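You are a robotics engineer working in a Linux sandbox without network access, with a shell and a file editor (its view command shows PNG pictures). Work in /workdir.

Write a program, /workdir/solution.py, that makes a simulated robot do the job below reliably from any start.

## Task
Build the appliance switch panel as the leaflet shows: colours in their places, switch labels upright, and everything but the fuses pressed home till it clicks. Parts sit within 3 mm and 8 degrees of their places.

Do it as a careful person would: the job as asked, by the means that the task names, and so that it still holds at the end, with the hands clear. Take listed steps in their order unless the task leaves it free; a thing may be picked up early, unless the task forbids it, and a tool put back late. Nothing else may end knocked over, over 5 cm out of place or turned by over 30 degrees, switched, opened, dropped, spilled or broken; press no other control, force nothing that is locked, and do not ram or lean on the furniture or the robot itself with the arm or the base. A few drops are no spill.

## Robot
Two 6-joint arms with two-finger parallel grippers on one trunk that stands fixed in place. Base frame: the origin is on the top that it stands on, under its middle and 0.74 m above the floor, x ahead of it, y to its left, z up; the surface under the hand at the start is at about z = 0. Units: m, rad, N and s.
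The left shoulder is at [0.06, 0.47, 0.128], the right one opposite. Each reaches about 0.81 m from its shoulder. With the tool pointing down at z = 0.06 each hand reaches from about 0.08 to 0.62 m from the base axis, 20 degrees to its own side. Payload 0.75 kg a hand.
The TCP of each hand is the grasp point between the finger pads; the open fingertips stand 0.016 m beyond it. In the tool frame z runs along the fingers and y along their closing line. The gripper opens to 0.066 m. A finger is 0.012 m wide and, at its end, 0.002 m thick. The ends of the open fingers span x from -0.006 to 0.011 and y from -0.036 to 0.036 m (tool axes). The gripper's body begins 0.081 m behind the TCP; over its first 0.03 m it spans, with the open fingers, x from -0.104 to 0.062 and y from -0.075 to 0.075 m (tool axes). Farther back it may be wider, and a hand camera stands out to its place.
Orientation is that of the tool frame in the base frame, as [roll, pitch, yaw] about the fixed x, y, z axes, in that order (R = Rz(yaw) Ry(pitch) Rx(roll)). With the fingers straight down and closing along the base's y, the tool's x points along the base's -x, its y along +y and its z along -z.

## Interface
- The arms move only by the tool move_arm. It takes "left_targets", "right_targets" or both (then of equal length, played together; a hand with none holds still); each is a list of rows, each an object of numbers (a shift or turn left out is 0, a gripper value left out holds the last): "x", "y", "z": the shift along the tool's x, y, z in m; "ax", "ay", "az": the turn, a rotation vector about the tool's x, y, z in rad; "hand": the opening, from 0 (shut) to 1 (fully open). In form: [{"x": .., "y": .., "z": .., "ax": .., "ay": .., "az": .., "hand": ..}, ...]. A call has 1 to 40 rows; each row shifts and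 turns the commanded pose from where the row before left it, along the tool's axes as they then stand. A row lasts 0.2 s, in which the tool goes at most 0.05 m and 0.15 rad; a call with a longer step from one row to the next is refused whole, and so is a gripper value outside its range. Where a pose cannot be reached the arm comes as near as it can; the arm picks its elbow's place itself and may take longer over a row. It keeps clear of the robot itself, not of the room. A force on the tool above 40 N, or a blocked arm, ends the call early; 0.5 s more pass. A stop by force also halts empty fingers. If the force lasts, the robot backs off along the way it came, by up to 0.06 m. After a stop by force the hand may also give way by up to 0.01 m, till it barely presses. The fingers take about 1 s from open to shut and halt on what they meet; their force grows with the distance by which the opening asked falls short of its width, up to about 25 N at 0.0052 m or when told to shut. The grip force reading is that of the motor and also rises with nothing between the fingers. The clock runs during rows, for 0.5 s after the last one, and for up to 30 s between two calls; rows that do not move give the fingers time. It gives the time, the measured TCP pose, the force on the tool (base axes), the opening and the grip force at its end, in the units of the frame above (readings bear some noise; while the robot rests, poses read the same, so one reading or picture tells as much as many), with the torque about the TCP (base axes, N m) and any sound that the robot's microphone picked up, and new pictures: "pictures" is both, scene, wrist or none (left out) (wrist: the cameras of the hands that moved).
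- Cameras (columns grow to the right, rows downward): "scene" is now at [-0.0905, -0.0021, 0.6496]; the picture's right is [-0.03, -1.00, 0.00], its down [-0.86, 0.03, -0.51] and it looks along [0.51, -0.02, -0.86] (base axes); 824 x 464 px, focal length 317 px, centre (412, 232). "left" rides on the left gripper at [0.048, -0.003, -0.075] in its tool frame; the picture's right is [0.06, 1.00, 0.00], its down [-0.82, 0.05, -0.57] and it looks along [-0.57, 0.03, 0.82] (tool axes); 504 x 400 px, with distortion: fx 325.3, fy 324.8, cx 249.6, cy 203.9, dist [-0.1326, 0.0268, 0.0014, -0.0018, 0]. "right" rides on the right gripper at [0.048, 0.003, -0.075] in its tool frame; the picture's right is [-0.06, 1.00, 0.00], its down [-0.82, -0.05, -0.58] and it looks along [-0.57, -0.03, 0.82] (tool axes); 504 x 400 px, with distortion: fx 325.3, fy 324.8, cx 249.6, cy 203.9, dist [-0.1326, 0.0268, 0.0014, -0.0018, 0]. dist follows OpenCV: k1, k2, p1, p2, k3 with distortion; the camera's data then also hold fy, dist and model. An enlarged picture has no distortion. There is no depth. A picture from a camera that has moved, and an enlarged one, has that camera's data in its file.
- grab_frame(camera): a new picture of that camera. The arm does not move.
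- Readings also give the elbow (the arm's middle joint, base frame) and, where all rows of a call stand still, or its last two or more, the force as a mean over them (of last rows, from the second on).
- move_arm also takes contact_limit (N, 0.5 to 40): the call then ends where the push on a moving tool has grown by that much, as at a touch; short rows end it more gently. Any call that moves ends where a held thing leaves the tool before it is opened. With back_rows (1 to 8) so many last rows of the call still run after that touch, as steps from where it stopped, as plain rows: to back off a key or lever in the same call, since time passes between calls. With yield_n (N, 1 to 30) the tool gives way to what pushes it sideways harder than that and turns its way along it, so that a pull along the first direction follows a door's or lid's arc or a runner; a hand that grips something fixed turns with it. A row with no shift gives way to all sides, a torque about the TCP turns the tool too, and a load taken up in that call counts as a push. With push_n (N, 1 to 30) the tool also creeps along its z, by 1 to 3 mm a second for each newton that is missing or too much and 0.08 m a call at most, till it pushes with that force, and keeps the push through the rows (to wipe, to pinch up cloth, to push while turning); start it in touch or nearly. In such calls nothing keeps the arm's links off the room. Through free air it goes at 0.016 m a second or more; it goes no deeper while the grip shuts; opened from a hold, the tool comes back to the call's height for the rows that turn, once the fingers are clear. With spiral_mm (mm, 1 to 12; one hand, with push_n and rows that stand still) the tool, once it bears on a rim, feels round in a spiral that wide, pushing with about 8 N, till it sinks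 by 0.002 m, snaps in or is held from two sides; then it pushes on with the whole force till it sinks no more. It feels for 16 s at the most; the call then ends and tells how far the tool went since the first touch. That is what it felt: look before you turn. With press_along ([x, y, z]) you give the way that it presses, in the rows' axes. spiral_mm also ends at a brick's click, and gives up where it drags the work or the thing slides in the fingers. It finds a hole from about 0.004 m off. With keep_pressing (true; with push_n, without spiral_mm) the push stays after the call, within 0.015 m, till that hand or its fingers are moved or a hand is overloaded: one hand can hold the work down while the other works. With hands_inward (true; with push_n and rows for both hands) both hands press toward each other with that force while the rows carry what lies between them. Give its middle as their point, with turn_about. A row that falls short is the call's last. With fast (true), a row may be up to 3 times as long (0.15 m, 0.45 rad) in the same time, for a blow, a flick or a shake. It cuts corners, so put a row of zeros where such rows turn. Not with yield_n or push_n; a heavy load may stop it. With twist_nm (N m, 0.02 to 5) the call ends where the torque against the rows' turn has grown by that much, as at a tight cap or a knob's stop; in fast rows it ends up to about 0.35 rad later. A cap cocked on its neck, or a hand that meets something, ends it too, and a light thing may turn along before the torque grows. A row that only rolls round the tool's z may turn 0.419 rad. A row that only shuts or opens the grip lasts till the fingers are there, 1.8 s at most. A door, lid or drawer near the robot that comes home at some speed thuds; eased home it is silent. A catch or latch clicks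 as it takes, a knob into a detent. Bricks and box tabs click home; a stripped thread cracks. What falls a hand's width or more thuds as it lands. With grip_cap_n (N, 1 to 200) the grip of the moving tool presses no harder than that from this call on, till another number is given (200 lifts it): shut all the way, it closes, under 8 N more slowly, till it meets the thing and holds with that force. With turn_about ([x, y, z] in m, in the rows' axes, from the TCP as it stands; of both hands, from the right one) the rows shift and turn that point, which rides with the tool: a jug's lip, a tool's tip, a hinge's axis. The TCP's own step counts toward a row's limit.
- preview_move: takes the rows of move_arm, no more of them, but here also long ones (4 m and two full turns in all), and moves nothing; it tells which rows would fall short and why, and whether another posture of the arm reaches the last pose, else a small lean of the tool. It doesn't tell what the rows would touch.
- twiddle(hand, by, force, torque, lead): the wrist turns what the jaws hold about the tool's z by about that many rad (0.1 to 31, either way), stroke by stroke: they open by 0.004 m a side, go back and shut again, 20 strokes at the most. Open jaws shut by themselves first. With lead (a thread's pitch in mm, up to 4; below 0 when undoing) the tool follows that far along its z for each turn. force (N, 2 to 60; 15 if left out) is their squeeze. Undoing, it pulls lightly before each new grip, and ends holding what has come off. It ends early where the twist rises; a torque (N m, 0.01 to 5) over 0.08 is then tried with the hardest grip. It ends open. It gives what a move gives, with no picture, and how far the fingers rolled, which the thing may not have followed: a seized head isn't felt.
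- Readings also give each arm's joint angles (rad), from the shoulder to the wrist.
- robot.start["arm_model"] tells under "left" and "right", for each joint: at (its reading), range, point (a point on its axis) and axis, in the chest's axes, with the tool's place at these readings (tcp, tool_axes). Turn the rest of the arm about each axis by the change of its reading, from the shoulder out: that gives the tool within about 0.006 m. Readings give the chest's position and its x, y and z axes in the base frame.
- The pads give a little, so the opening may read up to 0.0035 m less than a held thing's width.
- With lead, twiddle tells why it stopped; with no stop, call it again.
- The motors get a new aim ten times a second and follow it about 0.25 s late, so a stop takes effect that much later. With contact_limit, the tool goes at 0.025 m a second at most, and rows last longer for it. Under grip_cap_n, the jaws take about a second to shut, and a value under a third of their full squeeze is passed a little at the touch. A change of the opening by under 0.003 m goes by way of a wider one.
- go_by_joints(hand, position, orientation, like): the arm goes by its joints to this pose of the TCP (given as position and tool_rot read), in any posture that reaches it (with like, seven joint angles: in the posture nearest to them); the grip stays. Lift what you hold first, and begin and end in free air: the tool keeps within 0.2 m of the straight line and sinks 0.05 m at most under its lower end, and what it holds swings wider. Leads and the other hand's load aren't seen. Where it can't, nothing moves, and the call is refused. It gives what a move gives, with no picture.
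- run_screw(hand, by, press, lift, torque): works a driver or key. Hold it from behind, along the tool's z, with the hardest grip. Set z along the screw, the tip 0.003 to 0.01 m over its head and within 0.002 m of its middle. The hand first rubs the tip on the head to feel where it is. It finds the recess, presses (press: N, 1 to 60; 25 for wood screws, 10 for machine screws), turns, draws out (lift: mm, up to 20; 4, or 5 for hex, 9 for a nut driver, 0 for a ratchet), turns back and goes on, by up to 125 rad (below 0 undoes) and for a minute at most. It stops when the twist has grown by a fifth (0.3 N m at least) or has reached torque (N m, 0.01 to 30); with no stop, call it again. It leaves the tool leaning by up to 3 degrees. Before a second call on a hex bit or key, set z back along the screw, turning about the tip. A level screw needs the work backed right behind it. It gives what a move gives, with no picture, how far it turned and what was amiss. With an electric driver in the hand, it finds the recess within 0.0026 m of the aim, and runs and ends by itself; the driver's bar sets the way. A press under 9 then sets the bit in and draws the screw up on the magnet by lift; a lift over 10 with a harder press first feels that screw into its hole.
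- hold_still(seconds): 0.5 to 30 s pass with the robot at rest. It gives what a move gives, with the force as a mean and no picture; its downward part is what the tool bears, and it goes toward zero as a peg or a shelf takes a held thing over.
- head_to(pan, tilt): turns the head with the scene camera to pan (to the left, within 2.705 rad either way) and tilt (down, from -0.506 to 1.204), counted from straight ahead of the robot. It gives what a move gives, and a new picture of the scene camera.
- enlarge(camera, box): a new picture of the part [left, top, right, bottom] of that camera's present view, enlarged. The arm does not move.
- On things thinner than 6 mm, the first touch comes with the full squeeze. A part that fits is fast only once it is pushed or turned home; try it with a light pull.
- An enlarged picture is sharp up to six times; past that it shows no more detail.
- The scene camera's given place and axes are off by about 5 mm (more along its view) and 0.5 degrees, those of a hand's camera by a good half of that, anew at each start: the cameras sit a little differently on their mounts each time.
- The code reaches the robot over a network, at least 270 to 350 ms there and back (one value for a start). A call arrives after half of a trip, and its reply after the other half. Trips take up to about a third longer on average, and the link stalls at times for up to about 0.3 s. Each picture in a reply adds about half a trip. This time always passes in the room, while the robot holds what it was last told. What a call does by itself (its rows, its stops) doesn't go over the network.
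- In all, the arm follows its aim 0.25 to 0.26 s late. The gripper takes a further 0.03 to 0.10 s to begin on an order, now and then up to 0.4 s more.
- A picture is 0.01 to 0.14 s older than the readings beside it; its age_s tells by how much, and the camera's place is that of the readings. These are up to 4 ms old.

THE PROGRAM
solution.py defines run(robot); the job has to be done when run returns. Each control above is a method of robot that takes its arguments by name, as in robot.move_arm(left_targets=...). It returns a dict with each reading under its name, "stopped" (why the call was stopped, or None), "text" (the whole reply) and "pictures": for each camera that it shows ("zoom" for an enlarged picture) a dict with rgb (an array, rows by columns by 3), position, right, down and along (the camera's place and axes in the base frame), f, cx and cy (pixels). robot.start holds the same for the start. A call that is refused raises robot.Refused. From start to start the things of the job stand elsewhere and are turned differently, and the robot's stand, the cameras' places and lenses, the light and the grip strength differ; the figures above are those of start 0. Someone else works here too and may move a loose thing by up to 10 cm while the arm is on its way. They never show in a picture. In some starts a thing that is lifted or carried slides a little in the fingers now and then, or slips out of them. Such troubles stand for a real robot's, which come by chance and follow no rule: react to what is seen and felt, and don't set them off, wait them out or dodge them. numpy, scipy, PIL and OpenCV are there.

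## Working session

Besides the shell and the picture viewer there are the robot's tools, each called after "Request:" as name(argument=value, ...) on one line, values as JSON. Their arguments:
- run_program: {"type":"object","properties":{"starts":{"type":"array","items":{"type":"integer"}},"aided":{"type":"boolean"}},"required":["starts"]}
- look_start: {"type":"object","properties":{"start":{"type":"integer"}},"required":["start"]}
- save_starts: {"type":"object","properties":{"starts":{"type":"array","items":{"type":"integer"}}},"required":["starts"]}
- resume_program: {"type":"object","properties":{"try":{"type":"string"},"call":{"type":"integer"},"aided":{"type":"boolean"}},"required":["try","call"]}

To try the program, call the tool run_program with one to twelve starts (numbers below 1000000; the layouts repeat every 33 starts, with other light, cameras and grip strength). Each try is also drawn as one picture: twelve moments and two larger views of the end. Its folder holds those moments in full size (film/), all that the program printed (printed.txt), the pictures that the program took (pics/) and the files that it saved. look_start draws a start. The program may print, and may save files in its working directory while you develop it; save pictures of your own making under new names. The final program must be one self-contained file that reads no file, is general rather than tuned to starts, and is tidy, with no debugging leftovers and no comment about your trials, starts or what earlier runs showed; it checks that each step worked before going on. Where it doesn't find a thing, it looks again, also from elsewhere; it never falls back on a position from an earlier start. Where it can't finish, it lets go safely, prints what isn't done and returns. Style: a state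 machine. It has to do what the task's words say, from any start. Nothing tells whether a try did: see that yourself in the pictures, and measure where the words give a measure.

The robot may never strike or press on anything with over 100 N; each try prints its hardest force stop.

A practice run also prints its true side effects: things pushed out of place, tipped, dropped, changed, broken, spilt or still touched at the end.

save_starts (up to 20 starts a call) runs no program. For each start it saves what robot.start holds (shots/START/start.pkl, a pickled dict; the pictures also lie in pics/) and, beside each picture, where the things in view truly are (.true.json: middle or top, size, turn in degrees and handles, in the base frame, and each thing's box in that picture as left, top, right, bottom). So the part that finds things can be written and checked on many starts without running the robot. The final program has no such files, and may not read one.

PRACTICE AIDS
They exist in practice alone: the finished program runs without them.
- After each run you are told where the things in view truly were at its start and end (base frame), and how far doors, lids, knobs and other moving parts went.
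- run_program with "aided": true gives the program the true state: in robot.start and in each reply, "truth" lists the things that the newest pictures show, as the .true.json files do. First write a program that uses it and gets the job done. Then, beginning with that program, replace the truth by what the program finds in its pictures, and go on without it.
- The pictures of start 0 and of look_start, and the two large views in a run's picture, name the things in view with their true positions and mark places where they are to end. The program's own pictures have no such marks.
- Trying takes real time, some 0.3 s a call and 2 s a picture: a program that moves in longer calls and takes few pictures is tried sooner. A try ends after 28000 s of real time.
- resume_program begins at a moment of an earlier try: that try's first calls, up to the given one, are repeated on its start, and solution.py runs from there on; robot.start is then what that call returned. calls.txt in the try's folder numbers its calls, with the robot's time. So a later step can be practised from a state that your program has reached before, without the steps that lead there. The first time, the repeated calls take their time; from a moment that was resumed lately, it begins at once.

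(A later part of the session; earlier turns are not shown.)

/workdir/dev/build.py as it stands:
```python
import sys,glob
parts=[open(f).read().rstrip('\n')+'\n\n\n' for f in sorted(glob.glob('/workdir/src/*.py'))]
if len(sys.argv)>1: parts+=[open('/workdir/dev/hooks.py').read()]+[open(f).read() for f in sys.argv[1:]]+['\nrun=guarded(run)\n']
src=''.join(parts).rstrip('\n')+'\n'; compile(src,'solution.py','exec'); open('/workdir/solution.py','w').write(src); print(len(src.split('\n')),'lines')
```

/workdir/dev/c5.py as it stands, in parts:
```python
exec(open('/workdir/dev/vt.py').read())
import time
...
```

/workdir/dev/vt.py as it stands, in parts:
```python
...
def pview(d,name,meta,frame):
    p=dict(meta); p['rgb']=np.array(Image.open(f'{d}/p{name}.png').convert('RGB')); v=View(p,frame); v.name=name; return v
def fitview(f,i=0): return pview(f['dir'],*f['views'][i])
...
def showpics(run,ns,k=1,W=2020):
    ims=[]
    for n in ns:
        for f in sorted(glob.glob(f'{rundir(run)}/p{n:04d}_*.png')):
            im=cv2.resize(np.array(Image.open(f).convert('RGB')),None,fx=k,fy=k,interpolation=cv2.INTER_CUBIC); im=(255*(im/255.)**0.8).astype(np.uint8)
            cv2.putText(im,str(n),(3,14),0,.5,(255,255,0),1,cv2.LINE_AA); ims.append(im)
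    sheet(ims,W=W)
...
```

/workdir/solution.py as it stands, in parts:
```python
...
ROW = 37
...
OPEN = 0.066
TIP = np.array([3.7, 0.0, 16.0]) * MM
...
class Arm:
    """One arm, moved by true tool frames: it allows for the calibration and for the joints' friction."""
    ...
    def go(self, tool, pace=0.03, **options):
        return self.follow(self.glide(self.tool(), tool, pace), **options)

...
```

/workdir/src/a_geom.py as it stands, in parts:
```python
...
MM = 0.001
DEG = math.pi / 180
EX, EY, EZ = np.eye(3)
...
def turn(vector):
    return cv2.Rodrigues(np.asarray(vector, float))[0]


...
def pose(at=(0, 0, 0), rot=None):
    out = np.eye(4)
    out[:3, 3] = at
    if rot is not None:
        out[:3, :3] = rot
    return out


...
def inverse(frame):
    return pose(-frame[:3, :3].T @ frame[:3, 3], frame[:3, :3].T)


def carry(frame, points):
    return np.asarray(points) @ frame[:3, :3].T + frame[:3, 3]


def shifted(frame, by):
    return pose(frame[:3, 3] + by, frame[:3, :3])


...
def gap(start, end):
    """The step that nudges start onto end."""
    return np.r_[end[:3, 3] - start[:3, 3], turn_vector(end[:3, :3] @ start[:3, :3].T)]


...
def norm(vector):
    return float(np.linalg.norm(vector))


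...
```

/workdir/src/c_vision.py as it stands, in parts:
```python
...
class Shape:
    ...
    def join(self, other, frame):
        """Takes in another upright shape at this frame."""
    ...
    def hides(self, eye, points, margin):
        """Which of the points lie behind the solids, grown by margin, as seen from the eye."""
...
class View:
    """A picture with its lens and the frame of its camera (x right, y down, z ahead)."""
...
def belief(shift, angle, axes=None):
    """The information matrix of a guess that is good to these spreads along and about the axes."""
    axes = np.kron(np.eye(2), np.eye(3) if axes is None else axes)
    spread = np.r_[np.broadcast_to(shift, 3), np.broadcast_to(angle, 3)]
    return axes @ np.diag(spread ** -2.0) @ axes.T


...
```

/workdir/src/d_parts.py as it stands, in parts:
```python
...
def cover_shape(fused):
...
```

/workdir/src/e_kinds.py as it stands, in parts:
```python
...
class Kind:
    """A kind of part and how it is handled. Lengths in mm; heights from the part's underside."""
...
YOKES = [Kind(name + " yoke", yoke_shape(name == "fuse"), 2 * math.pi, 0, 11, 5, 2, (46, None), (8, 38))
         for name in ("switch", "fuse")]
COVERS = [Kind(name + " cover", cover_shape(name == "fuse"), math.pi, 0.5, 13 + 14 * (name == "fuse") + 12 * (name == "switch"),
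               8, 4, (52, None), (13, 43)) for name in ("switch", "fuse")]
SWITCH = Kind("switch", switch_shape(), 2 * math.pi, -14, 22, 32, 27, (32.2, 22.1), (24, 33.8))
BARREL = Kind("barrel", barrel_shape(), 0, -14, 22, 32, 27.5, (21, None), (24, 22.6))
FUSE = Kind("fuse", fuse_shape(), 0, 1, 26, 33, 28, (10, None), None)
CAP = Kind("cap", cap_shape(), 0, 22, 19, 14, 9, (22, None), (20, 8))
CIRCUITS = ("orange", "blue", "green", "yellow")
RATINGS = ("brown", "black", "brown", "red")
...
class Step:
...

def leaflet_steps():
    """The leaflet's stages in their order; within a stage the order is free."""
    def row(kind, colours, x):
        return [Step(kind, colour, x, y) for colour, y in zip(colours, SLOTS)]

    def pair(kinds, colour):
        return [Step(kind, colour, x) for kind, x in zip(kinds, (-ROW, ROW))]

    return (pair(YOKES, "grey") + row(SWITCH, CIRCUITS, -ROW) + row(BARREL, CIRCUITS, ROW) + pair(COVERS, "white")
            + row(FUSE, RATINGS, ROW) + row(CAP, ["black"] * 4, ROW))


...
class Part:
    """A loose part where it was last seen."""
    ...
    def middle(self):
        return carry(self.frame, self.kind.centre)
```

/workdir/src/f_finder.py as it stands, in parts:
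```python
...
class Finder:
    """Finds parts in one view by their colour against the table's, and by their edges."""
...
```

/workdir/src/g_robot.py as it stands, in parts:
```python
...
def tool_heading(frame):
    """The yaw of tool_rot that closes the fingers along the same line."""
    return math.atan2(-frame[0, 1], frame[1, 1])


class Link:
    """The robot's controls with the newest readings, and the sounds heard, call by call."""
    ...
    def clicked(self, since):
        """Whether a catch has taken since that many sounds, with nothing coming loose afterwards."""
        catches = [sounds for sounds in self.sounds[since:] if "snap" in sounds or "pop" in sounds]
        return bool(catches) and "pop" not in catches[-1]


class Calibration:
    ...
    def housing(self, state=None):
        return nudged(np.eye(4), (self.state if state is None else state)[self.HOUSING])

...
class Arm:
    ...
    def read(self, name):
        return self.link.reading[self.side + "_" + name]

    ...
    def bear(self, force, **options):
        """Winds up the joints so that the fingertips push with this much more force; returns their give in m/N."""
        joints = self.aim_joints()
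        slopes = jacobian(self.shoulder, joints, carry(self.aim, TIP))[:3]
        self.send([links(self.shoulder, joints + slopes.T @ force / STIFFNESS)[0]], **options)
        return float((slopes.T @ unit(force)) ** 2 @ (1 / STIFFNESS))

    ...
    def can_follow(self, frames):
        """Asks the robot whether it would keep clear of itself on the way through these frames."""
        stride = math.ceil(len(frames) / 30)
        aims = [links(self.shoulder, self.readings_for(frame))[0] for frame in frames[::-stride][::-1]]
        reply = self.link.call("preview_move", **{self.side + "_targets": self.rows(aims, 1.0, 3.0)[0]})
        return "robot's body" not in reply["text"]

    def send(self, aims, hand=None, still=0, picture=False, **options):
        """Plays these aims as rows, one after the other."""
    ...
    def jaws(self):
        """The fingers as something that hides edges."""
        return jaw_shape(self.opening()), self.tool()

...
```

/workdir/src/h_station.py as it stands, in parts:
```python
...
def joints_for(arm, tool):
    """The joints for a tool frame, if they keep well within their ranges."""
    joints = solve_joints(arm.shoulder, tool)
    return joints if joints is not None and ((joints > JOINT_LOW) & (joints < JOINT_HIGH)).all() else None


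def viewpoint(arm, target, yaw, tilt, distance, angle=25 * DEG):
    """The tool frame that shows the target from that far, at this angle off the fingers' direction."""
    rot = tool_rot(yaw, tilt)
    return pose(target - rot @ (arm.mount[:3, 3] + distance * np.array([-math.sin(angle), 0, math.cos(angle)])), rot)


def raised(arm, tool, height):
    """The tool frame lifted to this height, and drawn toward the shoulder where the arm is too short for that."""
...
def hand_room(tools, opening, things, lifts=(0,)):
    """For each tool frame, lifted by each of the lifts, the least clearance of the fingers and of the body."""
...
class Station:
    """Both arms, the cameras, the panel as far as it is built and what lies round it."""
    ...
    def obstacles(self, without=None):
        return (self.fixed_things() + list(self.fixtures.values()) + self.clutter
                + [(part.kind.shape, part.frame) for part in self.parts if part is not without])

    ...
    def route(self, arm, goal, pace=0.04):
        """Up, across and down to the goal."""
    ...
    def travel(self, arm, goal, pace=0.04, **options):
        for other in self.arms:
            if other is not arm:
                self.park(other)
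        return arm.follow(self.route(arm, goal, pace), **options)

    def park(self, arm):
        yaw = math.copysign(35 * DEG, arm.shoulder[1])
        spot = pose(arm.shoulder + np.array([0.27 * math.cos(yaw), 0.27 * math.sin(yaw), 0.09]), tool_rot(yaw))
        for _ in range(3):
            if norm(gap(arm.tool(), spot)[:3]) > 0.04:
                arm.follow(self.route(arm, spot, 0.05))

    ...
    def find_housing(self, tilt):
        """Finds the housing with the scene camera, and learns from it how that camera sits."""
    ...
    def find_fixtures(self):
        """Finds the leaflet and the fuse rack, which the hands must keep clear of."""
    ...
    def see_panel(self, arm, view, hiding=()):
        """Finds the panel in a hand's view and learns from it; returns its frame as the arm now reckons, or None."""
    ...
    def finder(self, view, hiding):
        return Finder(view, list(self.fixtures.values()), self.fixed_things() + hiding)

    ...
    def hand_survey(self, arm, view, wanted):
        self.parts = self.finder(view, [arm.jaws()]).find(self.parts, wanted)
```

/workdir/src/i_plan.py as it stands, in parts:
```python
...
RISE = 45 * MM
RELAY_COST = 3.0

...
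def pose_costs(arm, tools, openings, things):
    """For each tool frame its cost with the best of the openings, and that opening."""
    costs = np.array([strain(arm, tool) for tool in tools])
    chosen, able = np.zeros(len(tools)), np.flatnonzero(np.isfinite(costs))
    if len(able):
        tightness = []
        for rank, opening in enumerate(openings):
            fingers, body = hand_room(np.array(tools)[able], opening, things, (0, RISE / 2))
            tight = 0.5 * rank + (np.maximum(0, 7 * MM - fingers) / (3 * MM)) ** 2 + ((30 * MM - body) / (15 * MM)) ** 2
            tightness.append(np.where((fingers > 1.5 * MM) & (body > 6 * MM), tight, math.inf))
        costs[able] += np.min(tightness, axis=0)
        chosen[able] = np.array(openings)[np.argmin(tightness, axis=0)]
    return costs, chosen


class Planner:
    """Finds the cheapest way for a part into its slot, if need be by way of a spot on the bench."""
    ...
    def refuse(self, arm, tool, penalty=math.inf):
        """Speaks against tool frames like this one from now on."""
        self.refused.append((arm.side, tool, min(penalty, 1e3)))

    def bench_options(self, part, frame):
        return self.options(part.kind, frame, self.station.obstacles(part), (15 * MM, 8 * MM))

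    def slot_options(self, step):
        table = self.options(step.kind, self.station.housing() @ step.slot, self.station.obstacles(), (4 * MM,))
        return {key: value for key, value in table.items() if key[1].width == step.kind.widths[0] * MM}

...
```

```bash
cd /workdir; python3 - <<'E'
p='/workdir/src/e_kinds.py'; s=open(p).read()
a=s.index('COVERS = ['); b=s.index('SWITCH = ')
s=s[:a]+'''COVERS = [Kind(name + " cover", cover_shape(name == "fuse"), math.pi, 0.5, 17, 8, 4, (52, None), (13, 43))
          for name in ("switch", "fuse")]
'''+s[b:]
s=s.replace('''    return (pair(YOKES, "grey") + row(SWITCH, CIRCUITS, -ROW) + row(BARREL, CIRCUITS, ROW) + pair(COVERS, "white")
            + row(FUSE, RATINGS, ROW) + row(CAP, ["black"] * 4, ROW))''','''    return [pair(YOKES, "grey"), row(SWITCH, CIRCUITS, -ROW), row(BARREL, CIRCUITS, ROW), pair(COVERS, "white"),
            row(FUSE, RATINGS, ROW), row(CAP, ["black"] * 4, ROW)]''').replace('def leaflet_steps','def leaflet_stages')
open(p,'w').write(s)
p='/workdir/src/i_plan.py'; s=open(p).read()
s=s.replace('''        table = self.options(step.kind, self.station.housing() @ step.slot, self.station.obstacles(), (4 * MM,))
''','''        frame = shifted(self.station.housing() @ step.slot, EZ * LET_GO)
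        table = self.options(step.kind, frame, self.station.obstacles(), (4 * MM,))
''').replace('RELAY_COST = 3.0','LET_GO = 2 * MM\nRELAY_COST = 3.0').replace("(np.maximum(0, 7 * MM - fingers) / (3 * MM)) ** 2","(np.maximum(0, 6 * MM - fingers) / (3 * MM)) ** 2")
open(p,'w').write(s)
for f in ('c4','c5'):
    p=f'/workdir/dev/{f}.py'; s=open(p).read().replace('leaflet_steps()','sum(leaflet_stages(),[])'); open(p,'w').write(s)
E
cat > src/j_job.py <<'E'
# ---------------------------------------------------------------- the job

MOST_TRIES = 12
DITHER = np.array([(0, 0), (0, 0), (0.8, 0), (-0.8, 0), (0, 0.8), (0, -0.8), (0.7, 0.7), (-0.7, -0.7)]) * MM


def slot_miss(kind, slot, frame):
    """How far a part's worst corner lies beside its place in the slot, and how far above it its ends lie."""
    local = inverse(slot) @ frame
    ends = np.outer((-0.45, 0.45), (EY if kind.long else EX) * kind.size) * bool(kind.period)
    off = carry(local, ends) - ends
    return np.linalg.norm(off[:, :2], axis=1).max(), off[:, 2].max()


def press_frame(step, panel, rot):
    """The tool frame, turned by rot, at which the lowest corners of the fingertips meet a part that is home."""
    corner = TIP - EX * np.clip(rot[2, 0] * 30, -5, 5) * MM
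    return pose(carry(panel @ step.slot, EZ * step.kind.ledge[0] * MM) - rot @ corner, rot)


class Job:
    """The state machine: each state is a method that returns the next state."""

    def __init__(self, robot):
        self.station = Station(robot)
        self.link, self.planner = self.station.link, Planner(self.station)
        self.stages, self.built, self.tries = leaflet_stages(), [], Counter()
        self.searched = 0
        self.move = self.held = self.panel = self.goal = None
        self.entries = self.presses = self.since = self.audited = 0

    def run(self):
        state = self.calibrate
        while state:
            state = state()

    def pending(self):
        return [step for stage in self.stages for step in stage if step not in self.built]

    def wanted(self):
        return Counter((step.kind, step.colour) for step in self.pending())

    def missing(self):
        return self.wanted() - Counter((part.kind, part.colour) for part in self.station.parts)

    # finding out what to do

    def calibrate(self):
        station = self.station
        for arm in station.arms:
            station.park(arm)
        if not any(station.find_housing(tilt) for tilt in (1.05, 0.95, 1.15)):
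            print("The housing is nowhere to be seen.")
            return self.finish
        station.find_fixtures()
        for arm in station.arms:
            if not (station.calibrate(arm) or station.calibrate(arm)):
                print("The %s hand's camera shows too little to work by." % arm.side)
                return self.finish
        station.find_fixtures()
        return self.survey

    def survey(self):
        if not self.pending():
            return self.finish
        self.station.survey(self.wanted())
        return self.search if self.missing() and not self.searched else self.plan

    def search(self):
        """Looks with the hands' cameras where the scene camera can't see, and failing that everywhere."""
        station = self.station
        x, y, _ = station.housing()[:3, 3]
        spots = [(x + 0.11, y + 0.05), (x + 0.11, y - 0.05)]
        if self.searched:
            spots += list(product(np.arange(0.08, 0.7, 0.14), np.arange(-0.6, 0.55, 0.16)))
        self.searched += 1
        for spot in spots:
            way = self.planner.lookout(np.array([*spot, 0.0]))
            if way and self.missing():
                view = station.travel(*way, hand=OPEN, still=1, picture=True)
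                station.hand_survey(way[0], view, self.wanted())
        return self.plan

    def plan(self):
        stage = next(steps for steps in ([step for step in stage if step not in self.built] for stage in self.stages) if steps)
        for step in sorted((step for step in stage if self.tries[step] < MOST_TRIES), key=lambda step: self.tries[step]):
            parts = [part for part in self.station.parts if part.kind is step.kind and part.colour in (step.colour, None)]
            moves = [move for move in (self.planner.plan(part, step) for part in parts) if move]
            if moves:
                self.tries[step] += 1
                self.move = min(moves, key=lambda move: move.cost + 5 * (move.part.colour is None))
                return self.approach
        return self.search if self.searched < 3 else self.finish

    # taking a part

    def approach(self):
        """Hovers over the part, twice, and sees where it really stands."""
        station, move = self.station, self.move
        arm, part = move.arm, move.part
        top = carry(move.frame, part.kind.corners)[:, 2].max()
        over = top - carry(move.frame @ move.grip.tool, TIP)[2]
        if not arm.can_follow(station.route(arm, move.frame @ move.grip.tool)):
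            self.planner.refuse(arm, move.frame @ move.grip.tool)
            return self.plan
        for rise, reach in ((over + 30 * MM, 18 * MM), (over + 5 * MM, 4 * MM)):
            tool = move.frame @ move.grip.tool
            goal, options = raised(arm, tool, tool[2, 3] + rise), dict(hand=move.opening, still=1, picture=True)
            view = station.travel(arm, goal, **options) if reach > 5 * MM else arm.go(goal, 0.015, **options)
            others = [(other.kind.shape, other.frame) for other in station.parts if other is not part]
            seen = station.finder(view, [arm.jaws(), *others]).fit(
                part.kind, part.colour, [move.frame], reach, 3 * MM, 0.7 * DEG)
            if seen.score < GOOD - 0.1:
                station.parts.remove(part)
                self.searched = 0
                return self.survey
            moved, move.frame = norm(seen.middle() - carry(move.frame, part.kind.centre)), seen.frame
            if moved > 8 * MM or seen.colour not in (part.colour, None):
                part.frame, part.colour = seen.frame, seen.colour
                return self.plan
        return self.grasp

    def grasp(self):
        move = self.move
        arm, tool = move.arm, move.frame @ move.grip.tool
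        for _ in range(3):
            arm.go(tool, 0.008, free=False)
            miss = norm(carry(arm.tool(), TIP) - carry(tool, TIP))
            if miss < 1 * MM or arm.short:
                break
        if miss > 3 * MM or arm.short:
            self.planner.refuse(arm, tool, 3.0)
            return self.withdraw
        arm.send([], hand=0, still=1)
        self.station.parts.remove(move.part)
        if not -3.5 * MM < arm.opening() - move.grip.width < 2 * MM:
            return self.withdraw
        self.held, self.entries = inverse(move.grip.tool), 0
        view = arm.go(raised(arm, arm.tool(), tool[2, 3] + 35 * MM), 0.012, still=1, picture=True)
        if not self.see_held(view, 12):
            return self.withdraw
        return self.align if move.step else self.set_down

    def see_held(self, view, reach=6):
        """Sees how the part sits in the fingers now; tells whether it is still there."""
        arm, shape = self.move.arm, self.move.part.kind.shape
        tool, blockers = arm.tool(), [(*arm.jaws(), 0.8 * MM)]
        if arm.opening() < self.move.grip.width - 5 * MM:
            return False
        trust = belief((2 * MM, 1 * MM, 2 * MM), (1 * DEG, 3 * DEG, 1 * DEG), tool[:3, :3])
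        fit = search([view], shape, tool @ self.held, trust, reach, blockers, keep=1)
        if fit.share < 0.65:
            pivots = [tool @ pose(TIP * 0.8, turn(EY * angle * DEG)) @ pose(-TIP * 0.8) for angle in range(-24, 25, 6)]
            loose = belief((8 * MM, 1 * MM, 8 * MM), (1.5 * DEG, 20 * DEG, 1.5 * DEG), tool[:3, :3])
            wide = search([view], shape, tool @ self.held, loose, 30, blockers, depths=(-5 * MM, 0, 5 * MM),
                          starts=[pivot @ self.held for pivot in pivots], keep=4)
            fit = wide if wide.share > fit.share + 0.08 else fit
        if fit.share > 0.4:
            self.held = inverse(tool) @ fit.frame
        return True

    def withdraw(self):
        """Opens the hand where it is and takes it straight up."""
        arm = self.move.arm
        arm.send([], hand=min(self.move.grip.width + 8 * MM, OPEN), still=1)
        arm.go(raised(arm, arm.tool(), arm.tool()[2, 3] + 40 * MM), 0.012)
        self.searched = 0
        return self.survey

    def set_down(self):
        """Stands the part on the bench, for another grip or the other hand."""
        station, move = self.station, self.move
        arm, kind = move.arm, move.part.kind
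        view = station.travel(arm, shifted(move.goal, EZ * 15 * MM) @ inverse(self.held), 0.03, still=1, picture=True)
        if not self.see_held(view):
            return self.withdraw
        arm.go(shifted(move.goal, EZ * 4 * MM) @ inverse(self.held), 0.008)
        arm.go(shifted(move.goal, -EZ * 1.5 * MM) @ inverse(self.held), 0.003, free=False, still=1)
        station.parts.append(Part(kind, move.part.colour, move.goal))
        return self.withdraw

    # putting it in

    def measure(self, view):
        """Sees the held part and the panel; returns the part's frame, or None if the part is gone."""
        if not self.see_held(view):
            return None
        arm = self.move.arm
        panel = self.station.see_panel(arm, view, [(self.move.part.kind.shape, arm.tool() @ self.held)])
        self.panel = self.station.housing() if panel is None else panel
        return arm.tool() @ self.held

    def over_slot(self, rise):
        """The tool frame that holds the part this far above home."""
        return shifted(self.panel @ self.goal, (*DITHER[self.entries], rise)) @ inverse(self.held)

    def align(self):
        """Comes down over the slot in steps, looking each time, till the part is in line with it."""
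        station, move = self.station, self.move
        arm, kind = move.arm, move.part.kind
        if not self.entries:
            self.panel = station.housing()
            self.goal = inverse(self.panel) @ shifted(move.goal, -EZ * LET_GO)
        for count, rise in enumerate((10, 6, 3, 3, 3, 3) if self.entries else (22, 10, 5, 3, 3, 3, 3)):
            tool = self.over_slot((kind.entry + rise) * MM)
            first = not count and not self.entries
            view = (station.travel(arm, tool, 0.03, still=1, picture=True) if first
                    else arm.go(tool, 0.006, free=bool(count), still=1, picture=True))
            frame = self.measure(view)
            if frame is None:
                return self.withdraw
            beside, _ = slot_miss(kind, shifted(self.panel @ self.goal, (*DITHER[self.entries], 0)), frame)
            if rise <= 5 and beside < 0.5 * MM + 0.1 * MM * count * (rise <= 3):
                break
        self.since = len(self.link.sounds)
        return self.insert

    def insert(self):
        """Lowers the part into its slot, and comes up again if it hangs on an edge."""
        move = self.move
        arm, kind = move.arm, move.part.kind
        first = kind.entry * MM - 5 * MM
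        for rise in np.linspace(first, LET_GO, math.ceil((first - LET_GO) / (8 * MM)) + 1):
            tool = self.over_slot(rise)
            view = arm.go(tool, 0.004, free=False, still=1, picture=True)
            behind = arm.tool()[2, 3] - tool[2, 3]
            frame = self.measure(view)
            if frame is None:
                return self.withdraw
            beside, above = slot_miss(kind, self.panel @ self.goal, frame)
            if arm.short or (behind + above - rise) / 2 > 2.3 * MM or above - rise > 4 * MM:
                self.entries += 1
                return self.align if self.entries < len(DITHER) else self.put_aside
        self.presses = 0
        return self.release

    def put_aside(self):
        """Gives up this grip: finds a spot on the bench from which to take the part anew."""
        move = self.move
        self.planner.refuse(move.arm, move.goal @ move.grip.tool, 3.0)
        move.goal = self.planner.aside(move)
        return self.withdraw if move.goal is None else self.set_down

    def release(self):
        """Lets go just above home, with the fingertips left over the part's ledge."""
        arm, step = self.move.arm, self.move.step
        if step.kind.ledge is None:
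            arm.send([], hand=self.move.grip.width + 8 * MM, still=1)
            return self.inspect
        opening = step.kind.ledge[1] * MM
        if opening > self.move.grip.width:
            arm.send([], hand=opening, still=1)
        else:
            arm.send([], hand=self.move.grip.width + 6 * MM, still=1)
            tool, ledge = arm.tool(), press_frame(step, self.panel, arm.tool()[:3, :3])
            arm.go(shifted(tool, EZ * (ledge[2, 3] + 9 * MM - tool[2, 3])), 0.006, free=False)
            arm.go(shifted(ledge, EZ * 7 * MM), 0.01, hand=opening, still=4)
        return self.press

    def push_home(self, arm, step, most):
        """With the fingertips over the ledge: bears down, ever harder, till it clicks or the push is most newtons."""
        ledge, since = press_frame(step, self.panel, arm.tool()[:3, :3]), len(self.link.sounds)
        arm.go(shifted(ledge, EZ * 1 * MM), 0.003, free=False, still=1)
        rest, push = arm.aim, 0.0
        for _ in range(12):
            height = carry(arm.tool(), TIP)[2]
            if self.link.clicked(since) or arm.short or push > most or height < carry(ledge, TIP)[2] - 3 * MM:
                break
            give = arm.bear(-3 * EZ, still=1)
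            push = max(push + 3 - (height - carry(arm.tool(), TIP)[2]) / give, 0)
        if not arm.short:
            arm.send([rest])
        if step.kind in (SWITCH, BARREL):
            arm.send([], hand=arm.opening() + 6 * MM)
        arm.go(shifted(arm.tool(), EZ * 8 * MM), 0.004, free=False)

    def press(self):
        if not self.link.clicked(self.since):
            self.push_home(self.move.arm, self.move.step, 18)
        self.presses += 1
        return self.inspect

    def inspect(self):
        """Looks whether the part is home."""
        station, arm, step = self.station, self.move.arm, self.move.step
        kind, tool = step.kind, arm.tool()
        arm.go(raised(arm, tool, tool[2, 3] + 22 * MM), 0.008, free=False)
        view = arm.send([], hand=OPEN, picture=True)
        panel = station.see_panel(arm, view, [(kind.shape, self.panel @ self.goal)])
        self.panel = station.housing() if panel is None else panel
        home = self.panel @ self.goal
        blockers = [(*arm.jaws(), 0.8 * MM), (station.panel, self.panel, -0.5 * MM)]
        fit = search([view], kind.shape, home, belief((1.5 * MM, 1.5 * MM, 4 * MM), 2 * DEG), 10, blockers)
        beside, above = slot_miss(kind, home, fit.frame)
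        there = fit.share > 0.5 and beside < 2.5 * MM and above < 2.5 * MM
        if there and (kind.ledge is None or self.link.clicked(self.since)) or self.presses >= 4 and there:
            self.built.append(step)
            station.panel.join(kind.shape, self.goal)
            return self.audit
        if kind.ledge and self.presses < 4 and fit.share > 0.5:
            ledge = press_frame(step, self.panel, tool[:3, :3])
            arm.go(raised(arm, ledge, ledge[2, 3] + 24 * MM), 0.01, hand=kind.ledge[1] * MM + 4 * MM * (kind in (SWITCH, BARREL)), still=4)
            arm.go(shifted(ledge, EZ * 6 * MM), 0.006, free=False)
            arm.send([], hand=kind.ledge[1] * MM, still=1)
            return self.press
        return self.withdraw

    def audit(self):
        return self.survey

    def finish(self):
        for arm in self.station.arms:
            self.station.park(arm)
        for step in self.pending():
            print("Not done: the %s." % step)
        if not self.pending():
            print("The panel is built.")


def run(robot):
    Job(robot).run()
E
cat >> src/i_plan.py <<'E'

    def aside(self, move):
        """A frame on the bench where the part in the hand can be set down, or None."""
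        for frame in self.spots(move.part):
            option = self.bench_options(move.part, frame).get((move.arm, move.grip))
            if option and option[0] < 2:
                return option[1]
        return None

    def lookout(self, spot):
        """An arm and a tool frame from which its camera sees a spot on the bench, or None."""
        station, ways = self.station, []
        around = carry(inverse(station.housing()), spot + np.array(list(product((-0.015, 0.02), (-0.04, 0.04), (0.005,)))))
        for arm, yaw, tilt in product(station.arms, np.arange(0, 360, 30) * DEG, (-25 * DEG, -10 * DEG, 10 * DEG, 30 * DEG)):
            tool = viewpoint(arm, spot, yaw, tilt, 0.26, 20 * DEG)
            joints = joints_for(arm, tool)
            if joints is not None and tool[2, 3] > 0.1:
                eye = carry(inverse(station.housing()), (tool @ arm.mount)[:3, 3])
                cost = 5 * station.panel.hides(eye, around, 0).mean() + abs(tilt) + abs(joints[2] - 1.7) + 0.2 * abs(joints[5])
                ways.append((cost, arm, tool))
        for _, arm, tool in sorted(ways, key=lambda way: way[0]):
            if min(room[0] for room in hand_room(tool, OPEN, station.obstacles())) > 20 * MM:
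                return arm, tool
        return None
E
cat > dev/hooks.py <<'E'
# ---- dev hooks
import pickle, time, os, json, traceback
np.set_printoptions(linewidth=200,suppress=True,precision=2)
U=np.array([1e3,1e3,1e3,1/DEG,1/DEG,1/DEG])
class _Dev: n=0; log=[]; fits=[]; depth=0; out=None; shapes={}; events=[]; job=None
def say(*a):
    if _Dev.out is None: _Dev.out=open('log.txt','w',buffering=1)
    print(f'[{_Dev.n}]',*a,file=_Dev.out)
_call=Link.call
def _hcall(self,control,**kw):
    r=_call(self,control,**kw); _Dev.n+=1
    d={k:v for k,v in r.items() if k not in('pictures','text','truth')}; d['pics']={c:{k:v for k,v in p.items() if k!='rgb'} for c,p in (r.get('pictures') or {}).items()}
    for c,p in (r.get('pictures') or {}).items():
        p['name']=f'{_Dev.n:04d}_{c}'
        if c!='zoom': cv2.imwrite('p'+p['name']+'.jpg',np.ascontiguousarray(p['rgb'])[:,:,::-1],[cv2.IMWRITE_JPEG_QUALITY,97,cv2.IMWRITE_JPEG_SAMPLING_FACTOR,cv2.IMWRITE_JPEG_SAMPLING_FACTOR_444])
    d['call']=control; d['kw']=kw; d['n']=_Dev.n; _Dev.log.append(d)
    known=('time','left_','right_','chest','head','left joints allow','right joints allow','truth','scene','left:','right:','zoom','stops so far','taken','every row')
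    extra=[l for l in r['text'].split('\n') if l.strip() and not l.startswith(known)]
    if extra and control!='enlarge': say('   !!',' | '.join(extra)[:260])
    return r
Link.call=_hcall
_vinit=View.__init__
def _hview(self,picture,frame):
    _vinit(self,picture,frame); self.name=picture.get('name','start'); self.meta={k:v for k,v in picture.items() if k!='rgb'}
View.__init__=_hview
_bv=Station.bench_view
def _hbv(self):
    v=_bv(self); v.name=f'{_Dev.n:04d}_bench'; cv2.imwrite('p'+v.name+'.jpg',v.rgb[:,:,::-1],[cv2.IMWRITE_JPEG_QUALITY,95,cv2.IMWRITE_JPEG_SAMPLING_FACTOR,cv2.IMWRITE_JPEG_SAMPLING_FACTOR_444])
    _Dev.events.append(dict(n=_Dev.n,what='bench',view=(v.name,v.meta,v.frame),cal=self.calibration.state.copy(),joints=[a.joints() for a in self.arms],fixtures={k:f for k,(s,f) in self.fixtures.items()},
        known=[(p.kind.name,p.colour,p.frame) for p in self.parts],built=[str(s) for s in _Dev.job.built])); return v
Station.bench_view=_hbv
def _sh(s):
    key=(id(s),len(s.rows),len(s.solids),float(np.vstack(s.corners).sum()) if s.corners else 0)
    if key not in _Dev.shapes: _Dev.shapes[key]=('SHAPE',{k:(list(v) if isinstance(v,list) else v) for k,v in s.__dict__.items()})
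    return _Dev.shapes[key]
def _flat(o):
    if isinstance(o,Shape): return _sh(o)
    if isinstance(o,(list,tuple)): return type(o)(_flat(x) for x in o)
    if isinstance(o,dict): return {k:_flat(v) for k,v in o.items()}
    return o
_last=[None]
def _wrapfit(fn,name):
    def w(views,shape,*a,**k):
        _Dev.depth+=1
        try: f=fn(views,shape,*a,**k)
        finally: _Dev.depth-=1
        if _Dev.depth==0:
            _last[0]=f; _Dev.fits.append(dict(n=_Dev.n,fn=name,views=[(v.name,v.meta,v.frame) for v in views],shape=_sh(shape),a=_flat(a),k=_flat(k),frame=f.frame,share=f.share,count=f.count))
        return f
    return w
search=_wrapfit(search,'search')
_ff=Finder.fit
def _hff(self,kind,colour,starts,*a,**k):
    p=_ff(self,kind,colour,starts,*a,**k); v=self.view
    if 'bench' not in v.name:
        if len(starts)==1 or p.score>GOOD: say('  fit',kind.name,p.colour,'%.2f'%p.score,gap(starts[0],p.frame)*U)
        _Dev.fits.append(dict(n=_Dev.n,fn='fit',views=[(v.name,v.meta,v.frame)],shape=_sh(kind.shape),a=(),k=dict(blockers=_flat(self.blockers[8:9])),frame=p.frame,share=p.score,count=0))
    return p
Finder.fit=_hff
def _state(name):
    fn=getattr(Job,name)
    def w(self):
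        _Dev.job=self; t=time.process_time(); nxt=fn(self); m=self.move; x=''
        if name=='plan' and nxt==self.approach:
            T=m.frame@m.grip.tool; G=m.goal@m.grip.tool
            x='== %s %s -> %s | %s tilt %.0f yaw %.0f>%.0f open %.0f cost %.1f at %s'%(m.part.colour,m.part.kind.name,m.step or 'bench %s'%m.goal[:2,3],m.arm.side,math.asin(np.clip(T[:3,2]@turn(EZ*tool_heading(T))[:,0],-1,1))/DEG,tool_heading(T)/DEG,tool_heading(G)/DEG,m.opening*1e3,m.cost,(m.frame[:3,3]*1e3).round())
        if name in('survey','search'):
            x='%d parts, missing %s, clutter %s'%(len(self.station.parts),[(k.name,c) for k,c in self.missing()],[(f[:2,3]*1e3).round().tolist() for s,f in self.station.clutter])
        if name=='calibrate': x=str(self.station.calibration.state[36:48]*np.r_[U,U])+str({k:(f[:2,3]*1e3).round() for k,(s,f) in self.station.fixtures.items()})
        if name=='grasp': x='opening %.1f'%(m.arm.opening()*1e3)
        if name=='inspect' and _last[0]: x='share %.2f %s'%(_last[0].share,gap(np.eye(4),inverse(self.panel@self.goal)@_last[0].frame)*U)
        say(name,'>',getattr(nxt,'__name__',None),x,'(%.0fs)'%(time.process_time()-t) if time.process_time()-t>5 else ''); return nxt
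    w.__name__=name; setattr(Job,name,w)
for _n in [n for n,f in vars(Job).items() if callable(f) and f.__code__.co_argcount==1 and n not in('run','pending','wanted','missing','stage','__init__')]: _state(_n)
_sheld=Job.see_held
def _hheld(self,view,*a):
    h=self.held; r=_sheld(self,view,*a); d=gap(h,self.held)*U; self._hs=_last[0].share
    if a or not r or norm(d[:3])>1 or norm(d[3:])>1.5 or _last[0].share<.6: say('  held',r,'%.2f'%_last[0].share,d)
    return r
Job.see_held=_hheld
_meas=Job.measure
def _hmeas(self,view):
    f=_meas(self,view)
    if f is not None: say('  rel %.2f %.2f'%(self._hs,_last[0].share),gap(self.panel@self.goal,f)*U,'F',np.array(self.move.arm.read('contact_force')).round())
    return f
Job.measure=_hmeas
_bear=Arm.bear
def _hbear(self,force,**k):
    a=carry(self.tool(),TIP); g=_bear(self,force,**k); say('  bear',(carry(self.tool(),TIP)-a)*1e3,'give %.2f'%(g*1e3),'F',np.array(self.read('contact_force')).round()); return g
Arm.bear=_hbear
def dump():
    pickle.dump(_Dev.log,open('log.pkl','wb')); pickle.dump(_Dev.fits,open('fits.pkl','wb')); pickle.dump(_Dev.events,open('events.pkl','wb'))
def guarded(fn):
    def run(robot):
        try: fn(robot)
        except Exception: say(traceback.format_exc()); print(traceback.format_exc()[-600:])
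        finally: dump()
    return run
E
python3 - <<'E'
p='/workdir/dev/vt.py'; s=open(p).read()
s=s.replace("Image.open(f'{d}/p{name}.png')","Image.open(glob.glob(f'{d}/p{name}.*')[0])").replace("p{n:04d}_*.png')):\n            im=cv2","p{n:04d}_*')):\n            im=cv2")
open(p,'w').write(s)
E
echo "" > dev/none.py; python3 dev/build.py dev/none.py; df -h /workdir | tail -1
```

```text
2015 lines
/dev/vda        252G  1.7G   80G   3% /
```

Request:
run_program(starts=[0,1,10])

```text
start 0: the program ran to its end; ended at 3707 s after 1302 calls; force stops 0; side effects: none; picture: runs/011_start0/film.png
truly, at the start (base frame, m): brown fuse middle [0.559, -0.363, 0.019], turned 42.0 degrees; black fuse middle [0.279, -0.433, 0.019], turned -34.0 degrees; brown fuse middle [0.329, -0.119, 0.019], turned 108.0 degrees; red fuse middle [0.541, -0.427, 0.019], turned 38.0 degrees; fuse yoke middle [0.365, 0.235, 0.018], turned -90.0 degrees; fuse cover middle [0.312, -0.306, 0.007], turned 102.0 degrees; switch yoke middle [0.285, 0.235, 0.018], turned -90.0 degrees; switch cover middle [0.549, -0.241, 0.007], turned 76.0 degrees; orange oven switch middle [0.239, 0.101, 0.02], turned 0.0 degrees; orange fuse barrel middle [0.302, 0.408, 0.021], turned -27.0 degrees; fuse cap middle [0.21, -0.103, 0.01], turned 5.0 degrees; blue fridge switch middle [0.576, 0.217, 0.02], turned 7.0 degrees; blue fuse barrel middle [0.658, 0.31, 0.021], turned -176.0 degrees; fuse cap middle [0.211, -0.407, 0.01], turned -100.0 degrees; green washer switch middle [0.369, 0.443, 0.02], turned -157.0 degrees; green fuse barrel middle [0.082, 0.123, 0.021], turned -157.0 degrees
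truly, at the end (base frame, m): brown fuse middle [0.377, 0.045, 0.072], turned 94.0 degrees; brown fuse middle [0.329, -0.119, 0.019], turned 108.0 degrees; red fuse middle [0.127, 0.012, 0.005], turned 11.0 degrees; fuse cover middle [0.377, 0.0, 0.06], turned 90.0 degrees; switch cover middle [0.303, 0.0, 0.059], turned 90.0 degrees; orange oven switch middle [0.303, 0.045, 0.058], turned -90.0 degrees; orange fuse barrel middle [0.377, 0.045, 0.059], turned -104.0 degrees; fuse cap middle [0.21, -0.103, 0.01], turned 5.0 degrees; blue fridge switch middle [0.303, 0.015, 0.058], turned -90.0 degrees; blue fuse barrel middle [0.377, 0.015, 0.059], turned 134.0 degrees; fuse cap middle [0.211, -0.407, 0.01], turned -100.0 degrees; green washer switch middle [0.303, -0.015, 0.058], turned -90.0 degrees; green fuse barrel middle [0.377, -0.015, 0.059], turned -119.0 degrees; fuse cap middle [0.156, -0.152, 0.01], turned 11.0 degrees; yellow hood switch middle [0.303, -0.045, 0.058], turned -90.0 degrees; yellow fuse barrel middle [0.377, -0.045, 0.059], turned 12.0 degrees
Not done: the black fuse for place 2.
Not done: the brown fuse for place 3.
Not done: the red fuse for place 4.
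Not done: the black cap for place 1.
Not done: the black cap for place 2.
Not done: the black cap for place 3.
Not done: the black cap for place 4.

start 1: the program ran to its end; ended at 1883 s after 765 calls; force stops 0; side effects: none; picture: runs/011_start1/film.png
truly, at the start (base frame, m): brown fuse middle [0.208, -0.062, 0.019], turned 57.0 degrees; black fuse middle [0.205, -0.469, 0.019], turned 22.0 degrees; brown fuse middle [0.554, -0.348, 0.019], turned -23.0 degrees; red fuse middle [0.389, -0.442, 0.019], turned -14.0 degrees; fuse yoke middle [0.365, 0.135, 0.018], turned -90.0 degrees; fuse cover middle [0.378, -0.333, 0.007], turned -84.0 degrees; switch yoke middle [0.285, 0.135, 0.018], turned -90.0 degrees; switch cover middle [0.233, -0.307, 0.007], turned -105.0 degrees; orange oven switch middle [0.181, 0.114, 0.02], turned 85.0 degrees; orange fuse barrel middle [0.528, -0.011, 0.021], turned 106.0 degrees; fuse cap middle [0.294, -0.496, 0.01], turned 21.0 degrees; blue fridge switch middle [0.542, -0.139, 0.02], turned -150.0 degrees; blue fuse barrel middle [0.45, 0.272, 0.021], turned -32.0 degrees; fuse cap middle [0.534, -0.196, 0.01], turned 176.0 degrees; green washer switch middle [0.461, -0.136, 0.02], turned 28.0 degrees; green fuse barrel middle [0.108, 0.331, 0.021], turned -56.0 degrees
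truly, at the end (base frame, m): brown fuse middle [0.14, -0.065, 0.005], turned -16.0 degrees; fuse cover middle [0.377, -0.1, 0.06], turned -89.0 degrees; switch cover middle [0.303, -0.1, 0.059], turned -90.0 degrees; orange oven switch middle [0.303, -0.055, 0.058], turned -90.0 degrees; orange fuse barrel middle [0.377, -0.055, 0.059], turned 106.0 degrees; fuse cap middle [0.294, -0.496, 0.01], turned 21.0 degrees; blue fridge switch middle [0.303, -0.085, 0.058], turned -90.0 degrees; blue fuse barrel middle [0.377, -0.085, 0.059], turned -92.0 degrees; fuse cap middle [0.534, -0.196, 0.01], turned 176.0 degrees; green washer switch middle [0.303, -0.115, 0.058], turned -90.0 degrees; green fuse barrel middle [0.377, -0.115, 0.059], turned 78.0 degrees; fuse cap middle [0.577, -0.28, 0.01], turned -37.0 degrees; yellow hood switch middle [0.303, -0.145, 0.058], turned -90.0 degrees; yellow fuse barrel middle [0.377, -0.145, 0.059], turned 14.0 degrees; fuse cap middle [0.324, -0.602, 0.01], turned 114.0 degrees
Not done: the black fuse for place 2.
Not done: the black cap for place 1.
Not done: the black cap for place 2.
Not done: the black cap for place 3.
Not done: the black cap for place 4.

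start 10: the program ran to its end; ended at 2081 s after 808 calls; force stops 3, the hardest at 54 N; side effects: none; picture: runs/011_start10/film.png
truly, at the start (base frame, m): brown fuse middle [0.144, -0.06, 0.019], turned 72.0 degrees; black fuse middle [0.265, -0.485, 0.019], turned 150.0 degrees; brown fuse middle [0.115, -0.185, 0.019], turned 124.0 degrees; red fuse middle [0.266, -0.406, 0.019], turned -136.0 degrees; fuse yoke middle [0.315, 0.085, 0.018], turned -90.0 degrees; fuse cover middle [0.327, -0.554, 0.007], turned -88.0 degrees; switch yoke middle [0.235, 0.085, 0.018], turned -90.0 degrees; switch cover middle [0.053, -0.321, 0.007], turned 136.0 degrees; orange oven switch middle [0.307, 0.262, 0.02], turned -79.0 degrees; orange fuse barrel middle [0.483, 0.044, 0.021], turned -177.0 degrees; fuse cap middle [0.408, -0.225, 0.01], turned -155.0 degrees; blue fridge switch middle [0.137, 0.258, 0.02], turned -16.0 degrees; blue fuse barrel middle [0.436, -0.037, 0.021], turned 169.0 degrees; fuse cap middle [0.445, -0.558, 0.01], turned -153.0 degrees; green washer switch middle [0.268, 0.321, 0.02], turned -148.0 degrees; green fuse barrel middle [0.51, 0.253, 0.021], turned -8.0 degrees
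truly, at the end (base frame, m): brown fuse middle [0.144, -0.06, 0.019], turned 72.0 degrees; black fuse middle [0.265, -0.485, 0.019], turned 150.0 degrees; brown fuse middle [0.115, -0.185, 0.019], turned 124.0 degrees; red fuse middle [0.266, -0.406, 0.019], turned -136.0 degrees; fuse yoke middle [0.327, -0.15, 0.056], turned -90.0 degrees; fuse cover middle [0.327, -0.554, 0.007], turned -88.0 degrees; switch yoke middle [0.253, -0.15, 0.056], turned -90.0 degrees; switch cover middle [0.053, -0.321, 0.007], turned 136.0 degrees; orange oven switch middle [0.253, -0.105, 0.058], turned -90.0 degrees; orange fuse barrel middle [0.327, -0.105, 0.059], turned 164.0 degrees; fuse cap middle [0.408, -0.225, 0.01], turned -155.0 degrees; blue fridge switch middle [0.253, -0.135, 0.058], turned -90.0 degrees; blue fuse barrel middle [0.327, -0.135, 0.059], turned -152.0 degrees; fuse cap middle [0.445, -0.558, 0.01], turned -153.0 degrees; green washer switch middle [0.253, -0.165, 0.058], turned -90.0 degrees; green fuse barrel middle [0.167, 0.095, 0.013], turned 103.0 degrees
Not done: the green barrel for place 3.
Not done: the white switch cover.
Not done: the white fuse cover.
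Not done: the brown fuse for place 1.
Not done: the black fuse for place 2.
Not done: the brown fuse for place 3.
Not done: the red fuse for place 4.
Not done: the black cap for place 1.
Not done: the black cap for place 2.
Not done: the black cap for place 3.
Not done: the black cap for place 4.
```

```bash
cd /workdir && ls && wc -l src/*.py dev/*.py && ls runs | tail -20
```

```text
dev
pics
runs
shots
solution.py
src
start0
    80 src/a_geom.py
    45 src/b_kin.py
   369 src/c_vision.py
   158 src/d_parts.py
    84 src/e_kinds.py
   165 src/f_finder.py
   276 src/g_robot.py
   238 src/h_station.py
   165 src/i_plan.py
   321 src/j_job.py
     8 dev/a1.py
    18 dev/a2.py
    32 dev/a3.py
    19 dev/a4.py
    33 dev/a5.py
    19 dev/a6.py
    19 dev/a7.py
    10 dev/a8.py
    12 dev/a9.py
     4 dev/build.py
    16 dev/c1.py
     9 dev/c2.py
    29 dev/c3.py
    40 dev/c4.py
    31 dev/c5.py
    60 dev/dims0.py
    48 dev/dims1.py
    20 dev/f1.py
    22 dev/f2.py
    10 dev/f3.py
     9 dev/fing.py
    98 dev/hooks.py
    68 dev/lib0.py
    18 dev/mont.py
     1 dev/none.py
     4 dev/sf.py
     8 dev/st.py
    25 dev/t1.py
    27 dev/t2.py
    25 dev/t3.py
    16 dev/tr.py
   143 dev/vt.py
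    83 dev/x1.py
    58 dev/x2.py
     8 dev/x3.py
    39 dev/x4.py
    56 dev/xlib.py
  3046 total
003_start0
004_start0
005_start0
006_start0
006_start12
006_start7
007_start0
008_start0
009_start1
009_start10
009_start11
009_start14
009_start17
009_start19
009_start3
009_start5
010_start10
011_start0
011_start1
011_start10
```

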